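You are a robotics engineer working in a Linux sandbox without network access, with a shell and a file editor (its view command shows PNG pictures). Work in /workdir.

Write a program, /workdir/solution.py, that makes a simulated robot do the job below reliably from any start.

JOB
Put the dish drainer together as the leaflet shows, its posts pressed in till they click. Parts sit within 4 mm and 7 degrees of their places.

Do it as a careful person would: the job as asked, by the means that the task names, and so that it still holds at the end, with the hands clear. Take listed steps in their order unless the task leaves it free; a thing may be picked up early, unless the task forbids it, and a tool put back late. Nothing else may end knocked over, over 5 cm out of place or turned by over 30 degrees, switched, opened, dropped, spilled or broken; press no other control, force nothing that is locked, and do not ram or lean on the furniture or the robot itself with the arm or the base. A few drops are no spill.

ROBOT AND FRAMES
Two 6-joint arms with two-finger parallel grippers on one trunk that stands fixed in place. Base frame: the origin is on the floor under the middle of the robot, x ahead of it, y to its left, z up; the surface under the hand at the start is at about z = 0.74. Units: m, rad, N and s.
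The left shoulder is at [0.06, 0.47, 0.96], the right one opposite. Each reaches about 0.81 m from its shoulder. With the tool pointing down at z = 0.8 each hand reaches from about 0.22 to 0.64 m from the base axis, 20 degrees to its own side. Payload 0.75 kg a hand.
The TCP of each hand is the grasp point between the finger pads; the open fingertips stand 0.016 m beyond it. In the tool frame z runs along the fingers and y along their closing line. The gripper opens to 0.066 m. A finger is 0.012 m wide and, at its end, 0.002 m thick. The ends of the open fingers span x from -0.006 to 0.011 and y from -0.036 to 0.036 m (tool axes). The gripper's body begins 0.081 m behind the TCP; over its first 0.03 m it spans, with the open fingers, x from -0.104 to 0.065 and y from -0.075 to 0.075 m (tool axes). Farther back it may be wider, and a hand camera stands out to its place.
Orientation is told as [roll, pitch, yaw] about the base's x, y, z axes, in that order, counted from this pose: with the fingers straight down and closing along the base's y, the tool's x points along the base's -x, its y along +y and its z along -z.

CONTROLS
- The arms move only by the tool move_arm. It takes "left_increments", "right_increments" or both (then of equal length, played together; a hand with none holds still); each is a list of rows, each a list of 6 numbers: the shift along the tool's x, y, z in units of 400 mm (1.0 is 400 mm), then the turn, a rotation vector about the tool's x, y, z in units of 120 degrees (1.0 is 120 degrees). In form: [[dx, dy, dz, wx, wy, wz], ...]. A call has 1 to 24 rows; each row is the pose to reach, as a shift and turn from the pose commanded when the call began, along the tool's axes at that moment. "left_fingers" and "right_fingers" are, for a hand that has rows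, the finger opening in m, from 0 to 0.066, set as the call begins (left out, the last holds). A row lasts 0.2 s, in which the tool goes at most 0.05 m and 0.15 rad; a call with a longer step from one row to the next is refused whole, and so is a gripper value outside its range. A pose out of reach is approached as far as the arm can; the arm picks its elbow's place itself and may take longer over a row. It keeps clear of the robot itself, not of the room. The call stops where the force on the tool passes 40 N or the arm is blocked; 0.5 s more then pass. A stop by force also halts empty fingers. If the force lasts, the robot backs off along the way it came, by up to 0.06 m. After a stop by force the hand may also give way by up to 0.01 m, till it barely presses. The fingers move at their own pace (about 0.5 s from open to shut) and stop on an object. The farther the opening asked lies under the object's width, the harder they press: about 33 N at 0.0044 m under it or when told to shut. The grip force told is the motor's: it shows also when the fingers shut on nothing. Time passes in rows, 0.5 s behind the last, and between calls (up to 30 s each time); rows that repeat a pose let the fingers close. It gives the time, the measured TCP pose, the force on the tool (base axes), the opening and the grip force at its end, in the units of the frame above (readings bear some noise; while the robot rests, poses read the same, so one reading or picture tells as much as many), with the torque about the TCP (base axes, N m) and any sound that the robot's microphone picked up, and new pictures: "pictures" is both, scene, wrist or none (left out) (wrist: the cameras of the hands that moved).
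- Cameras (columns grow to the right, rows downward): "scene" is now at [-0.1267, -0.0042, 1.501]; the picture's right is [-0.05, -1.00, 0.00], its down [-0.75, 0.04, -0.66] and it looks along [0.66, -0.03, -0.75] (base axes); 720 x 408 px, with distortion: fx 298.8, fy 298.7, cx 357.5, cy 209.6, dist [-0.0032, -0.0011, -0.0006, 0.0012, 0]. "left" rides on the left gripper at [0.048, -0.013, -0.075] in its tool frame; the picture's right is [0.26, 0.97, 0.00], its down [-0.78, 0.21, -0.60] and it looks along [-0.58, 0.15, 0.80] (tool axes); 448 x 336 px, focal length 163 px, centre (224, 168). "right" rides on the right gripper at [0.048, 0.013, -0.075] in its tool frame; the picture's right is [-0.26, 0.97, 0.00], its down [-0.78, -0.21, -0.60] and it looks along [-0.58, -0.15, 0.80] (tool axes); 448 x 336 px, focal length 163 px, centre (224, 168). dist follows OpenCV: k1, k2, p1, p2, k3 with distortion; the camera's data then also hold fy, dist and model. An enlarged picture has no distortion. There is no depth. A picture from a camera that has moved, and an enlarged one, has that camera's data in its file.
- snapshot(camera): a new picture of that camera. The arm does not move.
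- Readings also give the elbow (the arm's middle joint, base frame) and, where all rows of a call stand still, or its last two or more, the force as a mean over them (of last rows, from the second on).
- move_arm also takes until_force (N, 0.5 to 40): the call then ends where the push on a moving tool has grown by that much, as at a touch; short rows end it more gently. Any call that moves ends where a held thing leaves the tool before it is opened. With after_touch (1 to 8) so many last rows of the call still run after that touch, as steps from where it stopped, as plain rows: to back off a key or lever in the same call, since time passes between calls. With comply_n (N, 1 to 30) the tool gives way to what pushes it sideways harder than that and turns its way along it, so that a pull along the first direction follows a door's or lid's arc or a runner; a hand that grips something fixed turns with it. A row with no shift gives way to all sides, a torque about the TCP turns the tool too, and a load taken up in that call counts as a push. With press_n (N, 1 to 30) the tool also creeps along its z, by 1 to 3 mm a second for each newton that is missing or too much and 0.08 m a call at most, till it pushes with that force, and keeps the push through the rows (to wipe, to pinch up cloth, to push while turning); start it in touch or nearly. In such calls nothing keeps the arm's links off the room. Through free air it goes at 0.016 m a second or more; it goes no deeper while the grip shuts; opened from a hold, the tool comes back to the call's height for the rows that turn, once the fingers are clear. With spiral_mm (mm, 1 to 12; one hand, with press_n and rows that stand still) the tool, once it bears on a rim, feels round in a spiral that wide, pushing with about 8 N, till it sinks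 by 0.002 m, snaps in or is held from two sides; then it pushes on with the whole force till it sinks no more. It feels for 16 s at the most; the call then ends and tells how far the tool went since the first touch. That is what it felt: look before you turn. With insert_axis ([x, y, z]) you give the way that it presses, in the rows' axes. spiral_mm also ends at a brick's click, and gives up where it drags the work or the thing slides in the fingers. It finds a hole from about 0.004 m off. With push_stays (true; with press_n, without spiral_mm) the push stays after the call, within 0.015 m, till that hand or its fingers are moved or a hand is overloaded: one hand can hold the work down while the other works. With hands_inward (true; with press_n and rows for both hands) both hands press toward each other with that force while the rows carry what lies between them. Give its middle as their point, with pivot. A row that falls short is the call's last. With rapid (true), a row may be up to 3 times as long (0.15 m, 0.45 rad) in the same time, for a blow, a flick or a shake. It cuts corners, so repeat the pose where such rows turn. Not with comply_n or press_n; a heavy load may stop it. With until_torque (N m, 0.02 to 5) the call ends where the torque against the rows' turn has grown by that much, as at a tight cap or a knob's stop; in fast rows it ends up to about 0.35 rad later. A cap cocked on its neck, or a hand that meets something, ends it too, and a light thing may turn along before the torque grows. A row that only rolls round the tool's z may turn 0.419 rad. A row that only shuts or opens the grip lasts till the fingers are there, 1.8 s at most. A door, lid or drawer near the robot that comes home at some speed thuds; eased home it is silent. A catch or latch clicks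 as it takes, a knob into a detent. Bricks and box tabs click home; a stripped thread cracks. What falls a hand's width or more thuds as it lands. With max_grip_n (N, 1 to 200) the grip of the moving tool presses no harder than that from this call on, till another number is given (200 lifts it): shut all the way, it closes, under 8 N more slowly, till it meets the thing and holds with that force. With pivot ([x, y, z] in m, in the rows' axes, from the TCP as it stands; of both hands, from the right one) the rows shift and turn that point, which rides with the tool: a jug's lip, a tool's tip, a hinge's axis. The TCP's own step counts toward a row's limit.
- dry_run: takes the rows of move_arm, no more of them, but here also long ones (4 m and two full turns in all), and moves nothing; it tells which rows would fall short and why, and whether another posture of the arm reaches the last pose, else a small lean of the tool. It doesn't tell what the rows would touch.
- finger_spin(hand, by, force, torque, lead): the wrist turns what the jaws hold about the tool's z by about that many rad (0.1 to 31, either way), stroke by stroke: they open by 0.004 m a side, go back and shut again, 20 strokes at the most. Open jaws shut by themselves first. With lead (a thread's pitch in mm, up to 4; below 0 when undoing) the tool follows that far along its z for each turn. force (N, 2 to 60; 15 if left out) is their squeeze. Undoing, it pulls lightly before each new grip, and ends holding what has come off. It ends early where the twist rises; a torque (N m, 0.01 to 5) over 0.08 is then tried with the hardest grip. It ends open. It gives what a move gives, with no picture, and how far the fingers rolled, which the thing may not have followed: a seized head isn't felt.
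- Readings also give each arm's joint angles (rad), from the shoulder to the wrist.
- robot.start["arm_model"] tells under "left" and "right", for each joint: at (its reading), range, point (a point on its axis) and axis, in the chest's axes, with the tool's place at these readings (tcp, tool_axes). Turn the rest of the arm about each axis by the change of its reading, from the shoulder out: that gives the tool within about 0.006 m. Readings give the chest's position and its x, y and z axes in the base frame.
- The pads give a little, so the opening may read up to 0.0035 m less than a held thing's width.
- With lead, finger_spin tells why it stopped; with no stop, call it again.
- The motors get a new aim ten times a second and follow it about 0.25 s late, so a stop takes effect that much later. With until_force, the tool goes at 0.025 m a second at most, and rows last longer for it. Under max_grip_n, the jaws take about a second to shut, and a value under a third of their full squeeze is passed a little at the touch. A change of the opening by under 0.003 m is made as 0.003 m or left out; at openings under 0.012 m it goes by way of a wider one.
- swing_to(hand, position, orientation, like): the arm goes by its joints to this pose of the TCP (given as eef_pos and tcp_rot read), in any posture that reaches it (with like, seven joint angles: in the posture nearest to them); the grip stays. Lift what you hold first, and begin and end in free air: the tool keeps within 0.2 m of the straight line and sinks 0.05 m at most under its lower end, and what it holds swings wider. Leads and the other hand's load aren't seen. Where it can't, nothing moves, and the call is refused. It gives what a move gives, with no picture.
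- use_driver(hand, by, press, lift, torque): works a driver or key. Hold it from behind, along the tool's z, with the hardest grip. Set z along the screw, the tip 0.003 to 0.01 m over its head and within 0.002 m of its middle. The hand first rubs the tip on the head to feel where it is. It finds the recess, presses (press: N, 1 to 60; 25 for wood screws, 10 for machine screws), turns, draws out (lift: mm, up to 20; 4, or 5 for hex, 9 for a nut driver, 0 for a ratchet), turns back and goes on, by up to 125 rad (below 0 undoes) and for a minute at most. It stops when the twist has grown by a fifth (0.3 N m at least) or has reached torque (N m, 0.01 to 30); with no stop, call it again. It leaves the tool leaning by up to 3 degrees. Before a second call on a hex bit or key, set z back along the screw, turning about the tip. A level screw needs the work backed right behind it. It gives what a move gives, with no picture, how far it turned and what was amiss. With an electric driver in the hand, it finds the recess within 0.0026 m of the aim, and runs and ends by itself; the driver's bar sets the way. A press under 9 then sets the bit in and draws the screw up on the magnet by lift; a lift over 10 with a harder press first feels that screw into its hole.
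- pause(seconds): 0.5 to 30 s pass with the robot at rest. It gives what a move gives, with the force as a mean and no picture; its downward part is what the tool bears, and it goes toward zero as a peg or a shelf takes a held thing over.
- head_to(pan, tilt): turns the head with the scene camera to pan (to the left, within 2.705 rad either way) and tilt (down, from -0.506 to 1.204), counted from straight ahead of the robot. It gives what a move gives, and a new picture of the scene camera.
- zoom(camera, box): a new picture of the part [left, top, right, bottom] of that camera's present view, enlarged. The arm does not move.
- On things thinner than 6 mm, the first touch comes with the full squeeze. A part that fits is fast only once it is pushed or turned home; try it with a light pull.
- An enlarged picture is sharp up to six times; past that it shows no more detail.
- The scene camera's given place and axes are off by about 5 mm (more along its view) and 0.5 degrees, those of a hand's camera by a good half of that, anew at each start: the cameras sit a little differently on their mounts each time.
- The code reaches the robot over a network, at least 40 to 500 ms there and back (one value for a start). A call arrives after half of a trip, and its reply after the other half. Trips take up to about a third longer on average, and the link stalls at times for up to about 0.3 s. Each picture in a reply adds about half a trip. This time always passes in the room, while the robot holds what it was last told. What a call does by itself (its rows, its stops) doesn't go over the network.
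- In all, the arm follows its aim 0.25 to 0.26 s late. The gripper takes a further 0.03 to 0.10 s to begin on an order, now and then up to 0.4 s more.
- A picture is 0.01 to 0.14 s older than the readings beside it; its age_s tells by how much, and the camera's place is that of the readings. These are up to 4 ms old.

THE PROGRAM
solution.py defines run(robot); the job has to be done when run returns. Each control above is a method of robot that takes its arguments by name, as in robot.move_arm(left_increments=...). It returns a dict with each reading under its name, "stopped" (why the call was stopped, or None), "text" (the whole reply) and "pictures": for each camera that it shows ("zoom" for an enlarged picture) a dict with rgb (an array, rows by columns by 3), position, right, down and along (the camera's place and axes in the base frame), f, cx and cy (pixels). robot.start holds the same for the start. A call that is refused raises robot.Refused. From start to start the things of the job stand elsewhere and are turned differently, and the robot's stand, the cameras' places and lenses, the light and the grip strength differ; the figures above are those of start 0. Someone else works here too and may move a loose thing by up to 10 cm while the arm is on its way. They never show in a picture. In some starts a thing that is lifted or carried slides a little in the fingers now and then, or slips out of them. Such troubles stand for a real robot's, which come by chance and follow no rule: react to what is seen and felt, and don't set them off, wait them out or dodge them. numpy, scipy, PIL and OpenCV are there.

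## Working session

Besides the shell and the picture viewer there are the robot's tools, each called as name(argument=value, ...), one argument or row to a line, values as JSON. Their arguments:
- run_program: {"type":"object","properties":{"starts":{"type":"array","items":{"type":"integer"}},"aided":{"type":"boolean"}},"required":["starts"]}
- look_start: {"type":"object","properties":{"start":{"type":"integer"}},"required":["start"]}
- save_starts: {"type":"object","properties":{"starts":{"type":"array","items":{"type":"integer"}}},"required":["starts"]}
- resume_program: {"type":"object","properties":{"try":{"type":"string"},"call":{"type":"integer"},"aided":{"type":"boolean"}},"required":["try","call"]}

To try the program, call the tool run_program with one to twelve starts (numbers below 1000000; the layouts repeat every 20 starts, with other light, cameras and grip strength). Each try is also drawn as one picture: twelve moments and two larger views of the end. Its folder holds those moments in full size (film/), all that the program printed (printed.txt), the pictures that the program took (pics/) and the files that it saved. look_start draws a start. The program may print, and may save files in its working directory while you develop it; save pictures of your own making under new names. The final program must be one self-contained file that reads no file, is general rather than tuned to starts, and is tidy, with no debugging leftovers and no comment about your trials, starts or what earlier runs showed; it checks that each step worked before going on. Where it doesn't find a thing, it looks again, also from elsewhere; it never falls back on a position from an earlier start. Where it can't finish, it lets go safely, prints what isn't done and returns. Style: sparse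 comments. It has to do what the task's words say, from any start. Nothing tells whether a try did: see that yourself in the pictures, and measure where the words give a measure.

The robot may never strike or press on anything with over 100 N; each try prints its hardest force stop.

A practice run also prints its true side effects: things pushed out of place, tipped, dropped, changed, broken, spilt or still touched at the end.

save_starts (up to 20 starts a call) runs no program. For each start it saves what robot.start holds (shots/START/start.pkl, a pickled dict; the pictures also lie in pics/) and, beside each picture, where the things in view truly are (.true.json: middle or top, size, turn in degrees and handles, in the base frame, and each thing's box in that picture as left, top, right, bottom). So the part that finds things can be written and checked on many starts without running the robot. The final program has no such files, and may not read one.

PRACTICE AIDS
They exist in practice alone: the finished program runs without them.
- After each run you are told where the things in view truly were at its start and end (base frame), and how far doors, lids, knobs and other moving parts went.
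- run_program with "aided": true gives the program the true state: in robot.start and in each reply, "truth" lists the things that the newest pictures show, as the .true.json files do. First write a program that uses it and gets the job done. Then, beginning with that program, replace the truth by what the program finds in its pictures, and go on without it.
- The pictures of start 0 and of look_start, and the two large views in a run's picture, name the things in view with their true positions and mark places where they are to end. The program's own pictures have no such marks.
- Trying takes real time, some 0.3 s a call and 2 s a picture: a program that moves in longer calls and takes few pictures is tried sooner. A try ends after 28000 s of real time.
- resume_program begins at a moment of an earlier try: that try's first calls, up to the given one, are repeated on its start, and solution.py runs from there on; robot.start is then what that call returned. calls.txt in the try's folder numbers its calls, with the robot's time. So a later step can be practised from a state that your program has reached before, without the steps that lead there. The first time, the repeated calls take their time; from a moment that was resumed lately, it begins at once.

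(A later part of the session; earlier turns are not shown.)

```bash
cd /workdir/dev; wc -l s*.py d_log.py; cat s1_core.py s2_models.py
```

```text
  408 s1_core.py
  307 s2_models.py
  211 s3_belief.py
  229 s4_rig.py
  228 s5_plan.py
  102 s6_find.py
  309 s7_job.py
   47 d_log.py
 1841 total
import copy

import numpy as np
import cv2
from scipy.linalg import block_diag
from scipy.spatial import ConvexHull
from scipy.spatial.transform import Rotation

MM = 0.001
DEG = np.pi / 180
TABLE = 0.74
EX, EY, EZ = np.eye(3)
DOWN = np.diag([-1.0, 1.0, -1.0])
RNG = np.random.default_rng(0)


# ---------------------------------------------------------------- geometry

def rot(v):
    return cv2.Rodrigues(np.asarray(v, float))[0]


def rotvec(R):
    return Rotation.from_matrix(R).as_rotvec()


def frame(p=(0, 0, 0), R=None):
    T = np.eye(4)
    T[:3, 3] = p
    if R is not None:
        T[:3, :3] = R
    return T


def flat(x, y, z, yaw=0.0):
    return frame((x, y, z), rot((0, 0, yaw)))


def inv(T):
    return frame(-T[:3, :3].T @ T[:3, 3], T[:3, :3].T)


def apply(T, P):
    return np.asarray(P, float) @ T[:3, :3].T + T[:3, 3]


def apply_each(frames, p):
    return frames[..., :3, :3] @ p + frames[..., :3, 3]


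def twist(x):
    return frame(x[:3], rot(x[3:6]))


def untwist(T):
    return np.r_[T[:3, 3], rotvec(T[:3, :3])]


def nudged(T, x):
    """T shifted and turned about its own origin, along the outer frame's axes."""
    return frame(T[:3, 3] + x[:3], rot(x[3:6]) @ T[:3, :3])


def gap(A, B):
    """The nudge that takes A to B."""
    return np.r_[B[:3, 3] - A[:3, 3], rotvec(B[:3, :3] @ A[:3, :3].T)]


def raised(T, dz):
    return frame(T[:3, 3] + dz * EZ, T[:3, :3])


def along(T, dz):
    return T @ frame(dz * EZ)


def norm(v):
    return np.linalg.norm(v, axis=-1)


def unit(v):
    v = np.asarray(v, float)
    return v / np.maximum(norm(v), 1e-12)[..., None]


def wrap(a):
    return (a + np.pi) % (2 * np.pi) - np.pi


def yaw_of(T):
    return np.arctan2(T[1, 0] - T[0, 1], T[0, 0] + T[1, 1])


def tilt_of(T):
    return np.arccos(np.clip(T[2, 2], -1, 1))


def corners(lo, hi):
    return np.array([(x, y, z) for x in (lo[0], hi[0]) for y in (lo[1], hi[1]) for z in (lo[2], hi[2])], float)


def solid(points):
    """A convex body as rows (n, d) with n.p + d <= 0 inside."""
    return np.unique(ConvexHull(points).equations.round(7), axis=0)


def box(lo, hi):
    return solid(corners(lo, hi))


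def prism(x, y, r, z0, z1):
    a = np.arange(8) * np.pi / 4
    return solid([(x + r * np.cos(t), y + r * np.sin(t), z) for t in a for z in (z0, z1)])


def placed(T, solids):
    back = inv(T)
    return [s @ back for s in solids]


def distance(P, solids):
    """The least distance of the points from the bodies (a little short near corners)."""
    return min((s[:, :3] @ P.T + s[:, 3:]).max(0).min() for s in solids) if len(P) and solids else 1.0


def hidden(eye, P, solids):
    out = np.zeros(len(P), bool)
    D = P - eye
    length = norm(D)
    for s in solids:
        rate = D @ s[:, :3].T
        rate[np.abs(rate) < 1e-12] = 1e-12
        t = -(s[:, :3] @ eye + s[:, 3]) / rate
        enter = np.where(rate < 0, t, 0).max(1).clip(0)
        leave = np.where(rate > 0, t, 1).min(1).clip(None, 1)
        out |= (leave - enter) * length > 0.8 * MM
    return out


# ---------------------------------------------------------------- edges
# A row holds a point, its tangent, its outward side, the picture channel that
# shows it, and the sign of that channel's outward change (0: either).

ANY, LIGHT, TEAL, YELLOW = range(4)


def edge_rows(P, T, out, channel, sign):
    E = np.zeros((len(P), 11))
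    E[:, :3], E[:, 3:6], E[:, 6:9], E[:, 9], E[:, 10] = P, T, out, channel, sign
    return E


def line(a, b, step=3 * MM):
    a, b = np.array(a, float), np.array(b, float)
    n = max(1, int(round(norm(b - a) / step)))
    return a + np.outer((np.arange(n) + 0.5) / n, b - a), np.tile(unit(b - a), (n, 1))


def arc(centre, r, u=EX, v=EY, a0=0.0, a1=2 * np.pi, n=12):
    a = a0 + (a1 - a0) * (np.arange(n) + 0.5) / n
    c, s = np.cos(a)[:, None], np.sin(a)[:, None]
    return centre + r * (c * u + s * v), c * v - s * u


def segment(a, b, out, channel=ANY, sign=0, step=3 * MM):
    return edge_rows(*line(a, b, step), out, channel, sign)


def ring(centre, r, channel=ANY, sign=0, u=EX, v=EY, n=12):
    P, T = arc(np.array(centre, float), r, u, v, n=n)
    return edge_rows(P, T, (P - centre) / r, channel, sign)


def tube(curve, r, eye, channel=ANY, sign=0):
    C, T = curve
    side = unit(np.cross(T, C - eye))
    r = np.reshape(r, (-1, 1))
    return np.vstack([edge_rows(C + s * r * side, T, s * side, channel, sign) for s in (1, -1)])


def ball(centre, r, eye, channel=ANY, sign=0, n=20):
    d = unit(centre - eye)
    u = unit(np.cross(d, EZ + 0.01 * EX))
    return ring(centre, r, channel, sign, u, np.cross(d, u), n)


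# ---------------------------------------------------------------- pictures

class View:
    BINS = 16

    def __init__(self, picture):
        self.rgb = np.asarray(picture["rgb"])
        self.h, self.w = self.rgb.shape[:2]
        self.f = picture["f"]
        self.centre = np.array([picture["cx"], picture["cy"]]) - 0.5
        axes = np.array([picture[k] for k in ("right", "down", "along")], float).T
        self.told = frame(picture["position"], Rotation.from_matrix(axes).as_matrix())
        self.pose = self.told
        self.cache = {}

    def pixels(self, P):
        """Pixels of points given in the camera's frame."""
        return self.centre + self.f * P[..., :2] / np.maximum(P[..., 2:], 0.005)

    def project(self, P):
        return self.pixels(apply(inv(self.pose), P))

    def rays(self, uv):
        xy = (np.atleast_2d(uv) - self.centre) / self.f
        return np.c_[xy, np.ones(len(xy))] @ self.pose[:3, :3].T

    def on_level(self, uv, z):
        d = self.rays(uv)
        return self.pose[:3, 3] + d * ((z - self.pose[2, 3]) / d[:, 2])[:, None]

    def inside(self, uv, margin=2):
        return ((uv > margin) & (uv < np.array([self.w, self.h]) - 1 - margin)).all(-1)

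    def logs(self):
        if "logs" not in self.cache:
            self.cache["logs"] = np.log(cv2.GaussianBlur(self.rgb.astype(np.float32), (0, 0), 0.7) + 12)
        return self.cache["logs"]

    def channel(self, which):
        r, g, b = cv2.split(self.logs())
        if which == LIGHT:
            return np.exp((r + g + b) / 3)
        if which == TEAL:
            return np.clip((g + b) / 2 - r, -0.1, 0.7)
        return np.clip((r + g) / 2 - b, 0.2, 1.6)

    def slope(self, which):
        if ("slope", which) not in self.cache:
            if which == ANY:
                g = self.slope(LIGHT)
                for other in (0.7 * self.slope(TEAL), 0.7 * self.slope(YELLOW)):
                    g = np.where((norm(other) > norm(g))[..., None], other, g)
            else:
                plane = self.channel(which)
                g = np.dstack([cv2.Sobel(plane, -1, 1, 0), cv2.Sobel(plane, -1, 0, 1)]) / 8
                if which == LIGHT:
                    g /= cv2.GaussianBlur(plane, (0, 0), 4)[..., None]
            self.cache["slope", which] = g
        return self.cache["slope", which]

    def response(self, which, spread):
        """Edge evidence by direction, widened by `spread` pixels; maps shrink as it grows."""
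        if ("raw", which) not in self.cache:
            g = self.slope(which)
            size = norm(g) + 1e-6
            weight = size ** 2 / (size ** 2 + 0.035 ** 2)
            maps = []
            for k in range(self.BINS):
                a = 2 * np.pi * k / self.BINS
                c = (g[..., 0] * np.float32(np.cos(a)) + g[..., 1] * np.float32(np.sin(a))) / size
                c = np.square(c if which == ANY else np.maximum(c, 0))
                maps.append(np.square(np.square(c)) * weight)
            self.cache["raw", which] = maps
        if (which, spread) not in self.cache:
            shrink = max(1, spread // 2)
            maps = []
            for m in self.cache["raw", which]:
                if spread > 1:
                    m = cv2.dilate(cv2.blur(m, (2, 2)), np.ones((spread | 1, spread | 1), np.uint8))[::shrink, ::shrink]
                maps.append(cv2.GaussianBlur(m, (0, 0), 0.6 * spread / shrink))
            maps = np.array(maps)
            maps -= 0.6 * maps.mean(0)
            self.cache[which, spread] = np.pad(maps, ((0, 0), (1, 1), (1, 1))), shrink
        return self.cache[which, spread]


class Sight:
    """The visible edges of one thing in one view; `place(x)` is the thing in the camera's frame."""

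    def __init__(self, view, edges, place, blockers=(), weight=1.0):
        self.view, self.edges, self.place, self.blockers, self.weight = view, edges, place, blockers, weight

    def prepare(self, x):
        T = self.place(x)
        E = self.edges(inv(T)[:3, 3])
        P = apply(T, E[:, :3])
        uv = self.view.pixels(P)
        keep = (P[:, 2] > 0.02) & self.view.inside(uv)
        keep[keep] = ~hidden(np.zeros(3), P[keep], self.blockers)
        E, P, uv = E[keep], P[keep], uv[keep]
        tangent = self.view.pixels(P + 1e-4 * E[:, 3:6] @ T[:3, :3].T) - uv
        out = self.view.pixels(P + 1e-4 * E[:, 6:9] @ T[:3, :3].T) - uv
        n = unit(tangent)[:, ::-1] * (1, -1)
        n *= np.where((n * out).sum(1) * np.where(E[:, 10] < 0, -1, 1) < 0, -1, 1)[:, None]
        keep = norm(tangent) * P[:, 2] / self.view.f > 0.12e-4
        self.E, self.uv, self.normal, self.depth = E[keep], uv[keep], n[keep], P[keep, 2]
        return len(self.E)

    def jacobian(self, x, steps):
        J = np.zeros((len(self.E), 2, len(x)))
        for k in np.flatnonzero(steps):
            y = x.copy()
            y[k] += 0.01 * steps[k]
            J[:, :, k] = 100 * (self.view.pixels(apply(self.place(y), self.E[:, :3])) - self.uv)
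        return J

    def evidence(self, uv, spread, rows=slice(None)):
        """Summed response for each set of pixels in uv (sets, points, 2)."""
        total = np.zeros(len(uv))
        normal, channel = self.normal[rows], self.E[rows, 9]
        k = np.round(np.arctan2(normal[:, 1], normal[:, 0]) * View.BINS / (2 * np.pi)).astype(int) % View.BINS
        for which in np.unique(channel):
            maps, shrink = self.view.response(int(which), spread)
            m = channel == which
            ij = (uv[:, m] / shrink + 1.5).astype(int)
            total += maps[k[m], ij[..., 1].clip(0, maps.shape[1] - 1), ij[..., 0].clip(0, maps.shape[2] - 1)].sum(1)
        return total

    def offsets(self, reach):
        """For each point the distance along its normal to the picture's edge, and how clear that edge is."""
        d = np.arange(-reach - 1, reach + 1.1, 0.5)
        at = (self.uv[:, None] + d[None, :, None] * self.normal[:, None]).astype(np.float32)
        rise = np.zeros(at.shape[:2])
        for which in np.unique(self.E[:, 9]):
            m = self.E[:, 9] == which
            g = cv2.remap(self.view.slope(int(which)), at[m], None, cv2.INTER_CUBIC)
            r = (g * self.normal[m, None]).sum(2)
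            r = np.abs(r) if which == ANY else np.maximum(r, 0)
            rise[m] = r * (r / (norm(g) + 1e-6)) ** 2
        mid, before, after = rise[:, 1:-1], rise[:, :-2], rise[:, 2:]
        clear = mid ** 2 / (mid ** 2 + 0.03 ** 2)
        merit = (mid >= before) * (mid > after) * np.sqrt(mid) * np.exp(-(d[1:-1] / reach) ** 2)
        i, j = np.arange(len(mid)), merit.argmax(1)
        bend = np.minimum(before[i, j] - 2 * mid[i, j] + after[i, j], -1e-9)
        fine = np.clip(0.25 * (before[i, j] - after[i, j]) / bend, -0.25, 0.25)
        return d[1:-1][j] + fine, clear[i, j] * (merit[i, j] > 0)


class Fit:
    """Finds the x (prior: zero mean, deviations sigma) that lays the sights' edges on the pictures."""

    def __init__(self, sights, sigma, x=None):
        self.sights = sights
        self.sigma = np.array(sigma, float)
        self.x = np.zeros(len(self.sigma)) if x is None else np.array(x, float)
        self.cov = np.diag(self.sigma ** 2)
        self.support, self.count = 0.0, 0

    def seen(self):
        return [s for s in self.sights if s.prepare(self.x)]

    def find(self, tries=1500):
        sights = self.seen()
        if sights:
            doubt = np.median(np.concatenate([norm(norm(s.jacobian(self.x, self.sigma))) for s in sights]))
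            self.search([s for s in (16, 8, 4) if s < 0.7 * doubt] + [2], tries).refine()
        return self

    def search(self, spreads, tries):
        scale = np.where(self.sigma > 0, self.sigma, 1)
        root = np.diag((self.sigma > 0) * 1.0)
        for spread in spreads:
            sights = self.seen()
            count = sum(len(s.E) for s in sights)
            if not count:
                break
            rows = slice(None, None, 1 + count // 260)
            J = [s.jacobian(self.x, self.sigma)[rows] for s in sights]
            points = sum(len(j) * s.weight for j, s in zip(J, sights))
            motion = sum(j.reshape(-1, len(scale)).T @ j.reshape(-1, len(scale)) for j in J) / sum(map(len, J))
            local = np.linalg.cholesky(np.linalg.inv(motion / spread ** 2 + 2 * np.eye(len(scale)))) * (self.sigma > 0)[:, None]
            if spread != spreads[0]:
                root = 1.5 * local

            def score(Z):
                total = sum(s.weight * s.evidence(s.uv[rows] + (Z @ j.reshape(-1, len(scale)).T).reshape(len(Z), -1, 2),
                                                  spread, rows) for s, j in zip(sights, J))
                return total / points - 0.004 * ((Z + self.x / scale) ** 2).sum(1)

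            Z = RNG.normal(size=(tries if spread == spreads[0] else 300, len(scale))) @ root.T
            Z[0] = 0
            S = score(Z)
            for keep, size in ((40, 1.0), (30, 0.8), (20, 0.6), (10, 0.45), (6, 0.3), (4, 0.2)):
                best = np.argsort(-S)[:keep]
                new = Z[RNG.choice(best, 300)] + size * RNG.normal(size=(300, len(scale))) @ local.T
                Z, S = np.vstack([Z[best], new]), np.r_[S[best], score(new)]
            self.x = self.x + Z[S.argmax()] * self.sigma
        return self

    def refine(self, reaches=(4, 3, 2, 2, 1.5)):
        scale = np.where(self.sigma > 0, self.sigma, 1)
        for reach in reaches:
            sights = self.seen()
            if not sights:
                self.support = 0.0
                break
            A = np.vstack([(s.jacobian(self.x, self.sigma) * s.normal[:, :, None]).sum(1) for s in sights])
            found = [s.offsets(reach) for s in sights]
            d, clear = (np.concatenate(c) for c in zip(*found))
            trust = np.concatenate([s.weight / (1 + (0.25 * MM * s.view.f / s.depth) ** 2) for s in sights])
            z = np.zeros(len(scale))
            for _ in range(5):
                w = trust * clear / (1 + ((d - A @ z) / (0.35 * reach)) ** 2) ** 2
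                H = A.T @ (A * w[:, None]) + np.eye(len(z))
                z = np.linalg.solve(H, A.T @ (w * d) - self.x / scale)
            self.x = self.x + z * self.sigma
            self.cov = np.linalg.inv(H) * np.outer(self.sigma, self.sigma)
            hits = clear * (np.abs(d - A @ z) < 1.2)
            self.support, self.count = hits.mean(), len(hits)
            for s, h in zip(sights, np.split(hits, np.cumsum([len(s.E) for s in sights])[:-1])):
                s.hits = h
        return self


# ---------------------------------------------------------------- the gripper

def mm(*v):
    return np.array(v, float) * MM


def slab(lo, hi, step=5):
    """Points on the surface of a box given in mm."""
    axes = [np.linspace(a, b, int(np.ceil((b - a) / step)) + 1) for a, b in zip(lo, hi)]
    P = np.stack(np.meshgrid(*axes), -1).reshape(-1, 3)
    return P[((P == lo) | (P == hi)).any(1)] * MM


def rod(a, b, r):
    cube = corners(-r * np.ones(3), r * np.ones(3))
    return solid(np.vstack([a + cube, b + cube]))


class Gripper:
    """In the tool's frame; the finger is the one on the +y side, with its pad at y = 0."""
    PAD = 3.0
    tip = mm((-2, 0, 16), (9, 0, 16), (-2, 3, 16), (9, 3.5, 16))
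    knuckle = mm((-19, 0, -30), (26, 0, -30), (-12, 24, -30), (19, 24, -30))
    root = corners(mm(-22, 0, -81), mm(27, 27, -30))
    boxes = [((-30, -75, -112), (32, 75, -81)), ((-110, -24, -140), (-30, 24, -81)),
             ((36, -24, -98), (66, 24, -68)), ((-38, -38, -235), (38, 38, -112))]
    core = mm((3, 0, 8, 7), (3, 0, -10, 14), (3, 0, -30, 22), (3, 0, -55, 24), (0, 0, -90, 28), (0, 50, -96, 20), (0, -50, -96, 20),
              (-80, 0, -110, 26), (50, 0, -83, 15))
    finger = [solid(np.vstack([tip, knuckle])), solid(root)]
    shade = solid(mm((-1.3, 0, 16), (8, 0, 16), (8, 3.4, 16), (-1.3, 2, 16), (24, 33, -60), (24, 0, -60), (-28, 0, -60), (-20, 30, -60)))
    body = [box(mm(*lo), mm(*hi)) for lo, hi in boxes]
    body_cloud = np.vstack([slab(lo, hi, 12) for lo, hi in boxes])

    @classmethod
    def both(cls, P, width):
        P = P + width / 2 * EY
        return np.vstack([P, P * (1, -1, 1)])

    @classmethod
    def fingers(cls, width):
        """What the fingers hide from a camera."""
        solids = placed(frame(width / 2 * EY), [cls.shade])
        return solids + [s * (1, -1, 1, 1) for s in solids]

    @classmethod
    def outline(cls, width):
        return np.vstack([cls.both(np.vstack([cls.tip, cls.knuckle, cls.root]), width)]
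                         + [corners(mm(*lo), mm(*hi)) for lo, hi in cls.boxes])

    @classmethod
    def cloud(cls, width):
        t = np.linspace(0, 1, 12)[:, None, None]
        rings = (1 - t) * cls.tip + t * cls.knuckle
        P = np.vstack([rings.reshape(-1, 3), ((rings + rings[:, [1, 3, 0, 2]]) / 2).reshape(-1, 3), slab((-22, 0, -81), (27, 27, -30), 9)])
        return np.vstack([cls.both(P, width), cls.body_cloud])

    @classmethod
    def distance(cls, P, width):
        """How near the points come to the gripper."""
        P = P[(np.abs(P - mm(-22, 0, -110)) < mm(120, 110, 160)).all(1)]
        folded = np.c_[P[:, 0], np.abs(P[:, 1]) - width / 2, P[:, 2]]
        return min(distance(folded, cls.finger), distance(P[P[:, 2] < -0.035], cls.body))

    @staticmethod
    def edges(width):
        E = []
        for s in (1, -1):
            near, far = mm(8.0, s * 3.45, 16) + s * width / 2 * EY, mm(-1.3, 0, 16) + s * width / 2 * EY
            back, inner = mm(4.3, s * 7.8, -20), mm(-7.07, s * 2.0, -20)
            E.append(segment(near + 0.05 * back, near + back, (1, 0.3 * s, 0), LIGHT, 1, 1.5 * MM))
            E.append(segment(far + 0.05 * inner, far + inner, -s * EY, LIGHT, 1, 1.5 * MM))
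            E.append(segment(far, far + mm(9, 0, 0), (0, -s, 0.3), LIGHT, 1, 1.5 * MM))
        return np.vstack(E)


# ---------------------------------------------------------------- the kit
# Sizes in mm. Each thing's origin is the middle of its underside.

def join(curves):
    return tuple(np.vstack(c) for c in zip(*curves))


def column(x, y, r, z0, z1):
    return np.vstack([arc(mm(x, y, z), r * MM, n=8)[0] for z in np.linspace(z0, z1, int((z1 - z0) / 5) + 2)])


def walls(a, b, z0, z1, t, x=0.0, y=0.0):
    return [((x - a, y - b, z0), (x - a + t, y + b, z1)), ((x + a - t, y - b, z0), (x + a, y + b, z1)),
            ((x - a, y - b, z0), (x + a, y - b + t, z1)), ((x - a, y + b - t, z0), (x + a, y + b, z1))]


def box_edges(eye, lo, hi, channel, sign, step=3):
    """The outline of a box in `channel`, and its creases in any."""
    lo, hi, E = mm(*lo), mm(*hi), []
    for k in range(3):
        i, j = (k + 1) % 3, (k + 2) % 3
        for si in (-1, 1):
            for sj in (-1, 1):
                a, b, out = lo.copy(), hi.copy(), np.zeros(3)
                a[i] = b[i] = hi[i] if si > 0 else lo[i]
                a[j] = b[j] = hi[j] if sj > 0 else lo[j]
                out[i], out[j] = si, sj
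                facing = int(si * (eye[i] - a[i]) > 0) + int(sj * (eye[j] - a[j]) > 0)
                if facing:
                    E.append(segment(a, b, out, *((channel, sign) if facing == 1 else (ANY, 0)), step * MM))
    return np.vstack(E)


def frame_edges(a, b, z, channel=ANY, sign=0, x=0.0, y=0.0, trim=0.0, step=3):
    c, E = mm(x, y, z), []
    for out, run, d, half in ((EX, EY, a, b), (-EX, EY, a, b), (EY, EX, b, a), (-EY, EX, b, a)):
        mid, arm = c + out * d * MM, run * (half - trim) * MM
        E.append(segment(mid - arm, mid + arm, out, channel, sign, step * MM))
    return np.vstack(E)


class Grasp:
    """The tool's pose in a thing's frame, for fingers that close along `closing` on `point`."""

    def __init__(self, point, closing, approach, width, cost, depth=4.0, slack=8.0):
        R = np.c_[np.cross(closing, approach), closing, approach]
        self.pad = mm(Gripper.PAD, 0, depth)
        self.pose = frame(mm(*point) - R @ self.pad, R)
        self.width = width * MM
        self.opening = min((width + 2 * slack) * MM, 0.066)
        self.cost = cost + 0.5 * (np.arccos(np.clip(-approach[2], -1, 1)) / (35 * DEG)) ** 2


def fan(point, closing, width, cost, pitches, approach=-EZ, **options):
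    """Grasps that lean about the closing line, with the hand either way round."""
    return [Grasp(point, s * closing, rot(p * DEG * closing) @ approach, width, cost, **options) for p in pitches for s in (1, -1)]


class Shape:
    boxes, columns, floors = (), (), ()
    folds = 2
    trust = 0.6

    def __init__(self):
        self.solids = [box(mm(*lo), mm(*hi)) for lo, hi in list(self.boxes) + list(self.floors)]
        self.solids += [prism(*mm(x, y, r, z0, z1 - 1.2)) for x, y, r, z0, z1 in self.columns]
        self.cloud = np.vstack([slab(*b) for b in self.boxes] + [column(*c) for c in self.columns])
        self.measure()

    def measure(self):
        self.flats = [box(mm(*lo), mm(*hi)) for lo, hi in self.floors]
        P = np.vstack([self.cloud] + [corners(mm(*lo), mm(*hi)) for lo, hi in self.floors])
        self.hull = P[ConvexHull(P).vertices]
        self.envelope = solid(self.hull)
        self.middle = (P.min(0) + P.max(0)) / 2
        self.turns = np.array([flat(0, 0, 0, 2 * np.pi * k / self.folds) for k in range(self.folds)])
        self.grasps = self.holds()

    def holds(self):
        return []

    def visible(self, eye):
        E = self.edges(eye)
        return E[~hidden(eye, E[:, :3], self.solids)]


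class Base(Shape):
    HOOPS = [(-144.2 + 30 * k, -31.9) for k in range(6)]
    POSTS = [(-127.2 + 84 * k, 74.1) for k in range(4)]
    PEGS, WELL, FLOOR = (55.0, -31.9), (123.1, -31.9), 8.0
    floors = [((-163, -108, 0), (163, 108, FLOOR))]
    boxes = walls(164, 109, 0, 19, 3) + walls(31.5, 55.5, FLOOR, 21.5, 2, *WELL)
    columns = ([(x, y + s, 7.3, 8, 26) for x, y in HOOPS for s in (-45, 45)] + [(x, y, 9.4, 8, 24) for x, y in POSTS]
               + [(55.0, -31.9 + s, 3, 8, 20) for s in (-24, 24)])
    folds, trust = 1, 0.5

    def edges(self, eye):
        E = []
        for x, y, r, _, z in self.columns:
            if r > 5:
                bore, drop = (3.1, 1.0) if r < 8 else (4.5, 0.65)
                E.append(ring(mm(x, y, z - drop), bore * MM, LIGHT, 1))
            E.append(ring(mm(x, y, z), (r if r > 5 else 2.07) * MM, LIGHT, -1, n=12 if r > 5 else 6))
        for out, run, d, half in ((EX, EY, 162.5, 90), (-EX, EY, 162.5, 90), (EY, EX, 107.9, 145), (-EY, EX, 107.9, 145)):
            if eye @ out < d * MM:
                mid = out * d * MM + mm(0, 0, 18.2)
                rim = tube(line(mid - run * half * MM, mid + run * half * MM, 6 * MM), 2 * MM, eye, LIGHT, 1)
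                E.append(rim[rim[:, 6:9] @ (out + 0.3 * EZ) > 0])
        return np.vstack(E + [frame_edges(32.3, 56.35, 22.2, LIGHT, -1, *self.WELL, trim=5, step=5)])


class Hoop(Shape):
    feet = mm((0, 45, 0), (0, -45, 0))
    trust = 0.52

    def __init__(self):
        y, z, r = mm(45, 85, 22.5)
        parts = [line((0, r - y, z), (0, y - r, z))]
        for s in (-1, 1):
            parts += [line((0, s * y, 0.001), (0, s * y, 0.03), 2 * MM), line((0, s * y, 0.03), (0, s * y, z - r)),
                      arc(np.array([0, s * (y - r), z - r]), r, s * EY, EZ, 0, np.pi / 2, 7)]
        self.wire = join(parts)
        self.cloud = np.vstack([self.wire[0] + 3 * MM * d for d in (EX, -EX, EY, -EY, EZ)] + [self.feet])
        path = mm((0, -45, 0), (0, -45, 71), (0, -31, 85), (0, 31, 85), (0, 45, 71), (0, 45, 0))
        self.solids = [rod(a, b, 2.2 * MM) for a, b in zip(path, path[1:])]
        self.measure()

    def holds(self):
        # A pinch on the straight bar lets the hoop swing; the bend does not.
        return fan((0, 40.5, 76.5), EX, 6, 0.0, range(-60, 61, 10))

    def edges(self, eye):
        ends = np.vstack([ring(foot + 0.8 * MM * EZ, 2.95 * MM, n=10) for foot in self.feet])
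        return np.vstack([tube(self.wire, 2.95 * MM, eye), ends[(ends[:, 6:9] * unit((eye - ends[:, :3]) * (1, 1, 0))).sum(1) > 0.5]])

    def visible(self, eye):
        return self.edges(eye)


class Dish(Shape):
    boxes = walls(25, 42, 0, 26, 2.8) + [((-25, -42, 0), (25, 42, 2.5))]
    feet = mm((0, 24, 3), (0, -24, 3))

    def holds(self):
        pitches = range(-48, 49, 12)
        return (fan((23.5, 0, 19), EX, 3, 0.0, pitches, depth=7) + fan((0, 40.5, 19), EY, 3, 0.3, pitches, depth=7)
                + fan((0, 0, 15), EX, 50, 0.0, pitches, depth=7))

    def edges(self, eye):
        return np.vstack([box_edges(eye, (-25.05, -42.1, 0), (25.05, 42.1, 26), YELLOW, -1), frame_edges(22.1, 39.1, 26)]
                         + [ring(mm(0, y, 3), 4.85 * MM, YELLOW, 1) for y in (-24, 24)])


class Cup(Shape):
    SLOTS = (-17.0, 17.0)
    boxes = (walls(28, 52, 0, 80, 2.8) + [((-28, -52, 0), (28, 52, 2.5))]
             + [((x - 2, y - 4, 3), (x + 2, y + 4, 79)) for y in SLOTS for x in (-23, 23)])
    feet = mm((25, 49, 80), (-25, 49, 80), (25, -49, 80), (-25, -49, 80))

    def holds(self):
        pitches = range(-48, 49, 12)
        return (fan((0, 0, 62), EX, 56, 0.0, pitches) + fan((0, 28, 62), EX, 56, 0.6, pitches)
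                + fan((26.5, 0, 71), EX, 3, 0.8, pitches, depth=6) + fan((0, 50.5, 71), EY, 3, 1.0, pitches, depth=6))

    def edges(self, eye):
        return np.vstack([box_edges(eye, (-28, -52, 0), (28, 52, 80), TEAL, -1), frame_edges(25.1, 49.1, 80)])


class Divider(Shape):
    boxes = [((-24.4, -1.4, 0), (24.4, 1.4, 73.5)), ((-12, -1.4, 73.5), (12, 1.4, 98))]
    feet = mm((24, 0, 0), (-24, 0, 0), (24, 0, 74), (-24, 0, 74))
    trust = 0.5

    def holds(self):
        return fan((0, 0, 90), EY, 3, 0.0, range(-60, 61, 10), depth=6)

    def edges(self, eye):
        w, z, t, r, h, b = mm(24.5, 73.8, 13, 7.2, 100, 1.5)
        parts = [(line((r - t, 0, h), (t - r, 0, h), 2 * MM), EZ), (line((0.004 - w, 0, 0), (w - 0.004, 0, 0)), -EZ)]
        for s in (-1, 1):
            bend = arc(np.array([s * (t - r), 0, h - r]), r, s * EX, EZ, 0, np.pi / 2, 4)
            parts += [(line((s * w, 0, 0.004), (s * w, 0, z)), s * EX), (line((s * w, 0, z), (s * t, 0, z), 2 * MM), EZ),
                      (line((s * t, 0, z), (s * t, 0, h - r), 2 * MM), s * EX), (bend, unit(bend[0] - (s * (t - r), 0, h - r)))]
        E = np.vstack([edge_rows(P, T, out, ANY, 0) for (P, T), out in parts])
        near = 1.0 if eye[1] > 0 else -1.0
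        side = np.where(((eye - E[:, :3]) * E[:, 6:9]).sum(1) > 0, -near, near)
        E[:, 1], E[:, 7] = side * b, side
        return E


class Post(Shape):
    columns = [(0, 0, 4, 0, 14), (0, 0, 6.8, 14, 98), (0, 0, 7.5, 98, 108), (0, 0, 4, 108, 111)]
    feet = mm((0, 0, 0), (0, 0, 20))
    folds, trust = 24, 0.5

    def holds(self):
        pitches = range(-70, 71, 10)
        return [g for z, cost in ((84, 0.0), (44, 0.3)) for g in fan((0, 0, z), EY, 13.5, cost, pitches)[::2]]

    def edges(self, eye):
        shaft = line(mm(0, 0, 16), mm(0, 0, 94), 3.3 * MM)
        top = ball(mm(0, 0, 103.3), 7.8 * MM, eye)
        pin = tube(line(mm(0, 0, 2), mm(0, 0, 12), 2 * MM), 4 * MM, eye, TEAL, -1)
        return np.vstack([tube(shaft, np.linspace(7.25, 6.3, len(shaft[0])) * MM, eye, TEAL, -1), top[top[:, 8] > -0.55], pin])


class HoopBoard(Shape):
    HOOPS = [(-90 + 36 * k, 0) for k in range(6)]
    floors = [((-119, -119, 0), (119, 119, 10))]
    columns = [(x, s, 6.8, 10, 36) for x, _ in HOOPS for s in (-45, 45)]
    trust = 0.4

    def edges(self, eye):
        E = [box_edges(eye, (-119.6, -119.6, 0), (119.6, 119.6, 9.8), YELLOW, -1, 8)]
        for x, y, r, _, z in self.columns:
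            E += [ring(mm(x, y, z), r * MM, n=8), tube(line(mm(x, y, 14), mm(x, y, 34), 7 * MM), r * MM, eye)]
        return np.vstack(E)


class PostBoard(Shape):
    POSTS = [(-84.5 + 56 * k, 84.5) for k in range(4)]
    DIVIDERS = [(-88, -73), (-88, -21)]
    floors = HoopBoard.floors
    boxes = [((x - 19.5, y - 7, 10), (x + 19.5, y + 7, 27)) for x, y in DIVIDERS]
    columns = [(x, y, 8, 10, 28) for x, y in POSTS]
    folds, trust = 1, 0.4

    def edges(self, eye):
        return np.vstack([box_edges(eye, (-119.6, -119.6, 0), (119.6, 119.6, 9.8), YELLOW, -1, 8)]
                         + [box_edges(eye, lo, hi, ANY, 0, 5) for lo, hi in self.boxes])
```

```bash
cd /workdir/dev; cat s3_belief.py
```

```text
# ---------------------------------------------------------------- belief

def spread_of(shift_mm, turn_deg):
    return np.r_[np.broadcast_to(shift_mm, 3) * MM, np.broadcast_to(turn_deg, 3) * DEG]


class Belief:
    """One Gaussian over the calibrations (vectors) and the poses of things (frames)."""

    def __init__(self):
        self.value, self.index, self.cov = {}, {}, np.zeros((0, 0))

    def put(self, key, value, sigma):
        sigma = np.asarray(sigma, float)
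        if key not in self.index:
            self.index[key] = slice(len(self.cov), len(self.cov) + len(sigma))
            self.cov = np.pad(self.cov, (0, len(sigma)))
        i = self.index[key]
        self.value[key] = value
        self.cov[i, :] = self.cov[:, i] = 0
        self.cov[i, i] = np.diag(sigma ** 2) if sigma.ndim == 1 else sigma

    def loosen(self, key, sigma):
        i = self.index[key]
        self.cov[i, i] += np.diag(sigma ** 2) if sigma.ndim == 1 else sigma

    def sigma(self, key):
        return np.sqrt(np.diag(self.cov)[self.index[key]])

    def stepped(self, key, dx):
        v = self.value[key]
        return nudged(v, dx) if v.ndim == 2 else v + dx

    def jacobian(self, pose, keys):
        H = np.zeros((6, len(self.cov)))
        T = pose(self.value)
        for key in keys:
            i = self.index[key]
            for k, e in enumerate(np.eye(i.stop - i.start)):
                D = pose({**self.value, key: self.stepped(key, 1e-4 * e)})
                W = D[:3, :3] @ T[:3, :3].T
                H[:, i.start + k] = 1e4 * np.r_[D[:3, 3] - T[:3, 3], (W - W.T)[[2, 0, 1], [1, 2, 0]] / 2]
        return T, H

    def absorb(self, H, root, fit):
        """Takes in a fit of the quantity H.state + noise = root.x."""
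        gain = np.linalg.solve(root, H @ self.cov).T
        dx = gain @ fit.x
        self.cov = self.cov - gain @ (np.eye(len(fit.x)) - fit.cov) @ gain.T
        for key, i in self.index.items():
            self.value[key] = self.stepped(key, dx[i])

    def snapshot(self):
        return dict(self.value), self.cov.copy()

    def restore(self, saved):
        self.value.update(saved[0])
        n = len(saved[1])
        self.cov[:n, :] = self.cov[:, :n] = 0
        self.cov[:n, :n] = saved[1]


# ---------------------------------------------------------------- arms

JOINTS = [0, 1, 3, 4, 5, 6]


class Chain:
    """Kinematics of one arm as its motors tell it."""

    def __init__(self, model, chest):
        self.range = np.array(model["range"])[JOINTS]
        axis, point = unit(np.array(model["axis"])[JOINTS]), np.array(model["point"])[JOINTS] + chest
        T = np.eye(4)
        axes, points = [], []
        for a, p, q in zip(axis, point, np.array(model["at"])[JOINTS]):
            axes.append(T[:3, :3] @ a)
            points.append(apply(T, p))
            R = rot(-q * a)
            T = T @ frame(p - R @ p, R)
        T = T @ frame(np.array(model["tcp"]) + chest, Rotation.from_matrix(np.array(model["tool_axes"]).T).as_matrix())
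        self.sign = np.sign([a[k] for a, k in zip(axes, (2, 1, 1, 2, 1, 2))])
        self.shoulder = points[1]
        self.upper = (points[2] - points[1]) * (1, 0, 1)
        self.fore = norm(points[4] - points[2])
        self.hand = norm(T[:3, 3] - points[4])
        self.tool = np.round(T[:3, :3])

    def links(self, q):
        a = q * self.sign
        R = rot(a[0] * EZ) @ rot(a[1] * EY)
        elbow = self.shoulder + R @ self.upper
        R = R @ rot(a[2] * EY)
        wrist = elbow + self.fore * R[:, 2]
        R = R @ rot(a[3] * EZ) @ rot(a[4] * EY) @ rot(a[5] * EZ)
        return elbow, wrist, frame(wrist + self.hand * R[:, 2], R @ self.tool)

    def forward(self, q):
        return self.links(q)[2]

    def inverse(self, T):
        """Joints for one pose or a stack of them (elbow up, wrist bent down), and the wrist's distance."""
        d = T[..., :3, 3] - self.hand * T[..., :3, 2] - self.shoulder
        l1, l2, far = norm(self.upper), self.fore, norm(d)
        waist = np.arctan2(d[..., 1], d[..., 0])
        aim = np.arctan2(np.hypot(d[..., 0], d[..., 1]), d[..., 2])
        upper = aim - np.arccos(np.clip((l1 ** 2 + far ** 2 - l2 ** 2) / (2 * l1 * far), -1, 1))
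        fore = aim + np.arccos(np.clip((l2 ** 2 + far ** 2 - l1 ** 2) / (2 * l2 * far), -1, 1))
        upper = upper - np.arctan2(self.upper[0], self.upper[2])
        arm = Rotation.from_euler("ZY", np.c_[np.ravel(waist), np.ravel(fore)]).as_matrix().reshape(T[..., :3, :3].shape)
        W = np.swapaxes(arm, -1, -2) @ T[..., :3, :3] @ self.tool.T
        roll, spin = np.arctan2(W[..., 1, 2], W[..., 0, 2]), np.arctan2(W[..., 2, 1], -W[..., 2, 0])
        bend = np.arccos(np.clip(W[..., 2, 2], -1, 1))
        return np.stack([waist, upper, fore - upper, roll, bend, spin], -1) * self.sign, far


class Arm:
    """An arm whose true pose is its reading corrected by joint offsets and a shift of its base.

    Friction and sag keep each joint behind its command by a lead; the shoulder's is the widest.
    """
    SLACK = (-0.024, 0.007)
    STIFFNESS = np.array([200, 300, 200, 50, 90, 15])

    def __init__(self, side, start, belief):
        self.name, self.belief, self.holder = side, belief, None
        self.out = 1 if side == "left" else -1
        self.wall = 0.595 if side == "left" else 0.7
        self.chain = Chain(start["arm_model"][side], np.array(start["chest position"]))
        belief.put(side, np.zeros(15), np.r_[np.array([1.2, 0.6, 0.6, 3, 2.5, 3]) * DEG, [5 * MM] * 3, spread_of((2, 2, 4), 0.4)])
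        self.read(start)
        self.whole = View(start["pictures"][side])
        self.mount = inv(self.reading) @ self.whole.told
        self.command = self.reading
        self.lead = np.zeros(6)

    def read(self, reply):
        side = self.name
        R = Rotation.from_euler("xyz", reply[side + "_tcp_rot"]).as_matrix() @ DOWN
        self.reading = frame(reply[side + "_eef_pos"], R)
        self.q = self.chain.inverse(self.reading)[0]
        self.force = np.array(reply.get(side + "_mean force", reply[side + "_ft_force"]), float)
        self.width = reply[side + "_grip_width"]

    def true(self, q, values=None):
        cal = (values or self.belief.value)[self.name]
        T = self.chain.forward(q + cal[:6])
        T[:3, 3] += cal[6:9]
        return T

    @property
    def pose(self):
        return self.true(self.q)

    def lens(self, values):
        return self.mount @ twist(values[self.name][9:])

    def joints(self, T):
        cal = self.belief.value[self.name]
        T = np.array(T)
        T[..., :3, 3] -= cal[6:9]
        q, far = self.chain.inverse(T)
        return q - cal[:6], far

    def comfort(self, T):
        """Joints for the pose or poses, and a cost that is infinite out of reach."""
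        q, far = self.joints(T)
        lo, hi = self.chain.range.T
        ok = ((q > lo + 0.07) & (q < hi - 0.07)).all(-1) & (far < 0.592) & (far > 0.16)
        ok &= (q[..., 4] > 0.25) & (np.abs(q[..., 3]) < 1.45) & (np.abs(q[..., 0]) < 2.0)
        ok &= self.out * apply_each(T, -self.chain.hand * EZ)[..., 1] < self.wall - 0.085
        cost = (np.maximum(far - 0.565, 0) / 0.03) ** 2 + 0.4 * q[..., 3] ** 2 + (np.maximum(0.6 - q[..., 4], 0) / 0.35) ** 2
        return q, np.where(ok, cost, np.inf)

    def slope(self, point):
        """How the tool's `point` and its orientation move with each joint."""
        here = self.pose @ frame(point)
        return 1e4 * np.array([gap(here, self.true(self.q + 1e-4 * u) @ frame(point)) for u in np.eye(6)]).T

    def taken_up(self, step):
        """The commands' lead with the shoulder's slack against `step` taken up."""
        lead = self.lead.copy()
        if abs(step[1]) > 1.5e-3:
            lead[1] = max(lead[1], self.SLACK[1]) if step[1] > 0 else min(lead[1], self.SLACK[0])
        return lead

    def rows(self, path):
        """The poses to command so that the joints go through `path`."""
        poses, at = [self.command], self.q
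        self.lead = np.clip(self.lead, -np.array([2, 25, 5, 5, 7, 3]) * 1e-3, np.array([2, 8, 8, 5, 2, 3]) * 1e-3)
        for q in path:
            self.lead = self.taken_up(q - at)
            poses += self.bridge(poses[-1], self.chain.forward(q + self.lead))
            at = q
        return poses[1:]

    @staticmethod
    def bridge(A, B):
        x = gap(A, B)
        n = int(max(norm(x[:3]) / 0.048, norm(x[3:]) / 0.145)) + 1
        return [nudged(A, x * k / n) for k in range(1, n + 1)]

    def miss(self, T, point):
        return gap(self.pose @ frame(point), T @ frame(point))

    def step_for(self, wish, point, scale=spread_of(0.5, 0.4), freedom=(0.05,) * 6):
        """The joint step that best moves the tool's `point` by `wish`."""
        J = self.slope(point) / scale[:, None]
        return np.linalg.solve(J.T @ J + np.diag(np.power(freedom, -2)), J.T @ (wish / scale))
```

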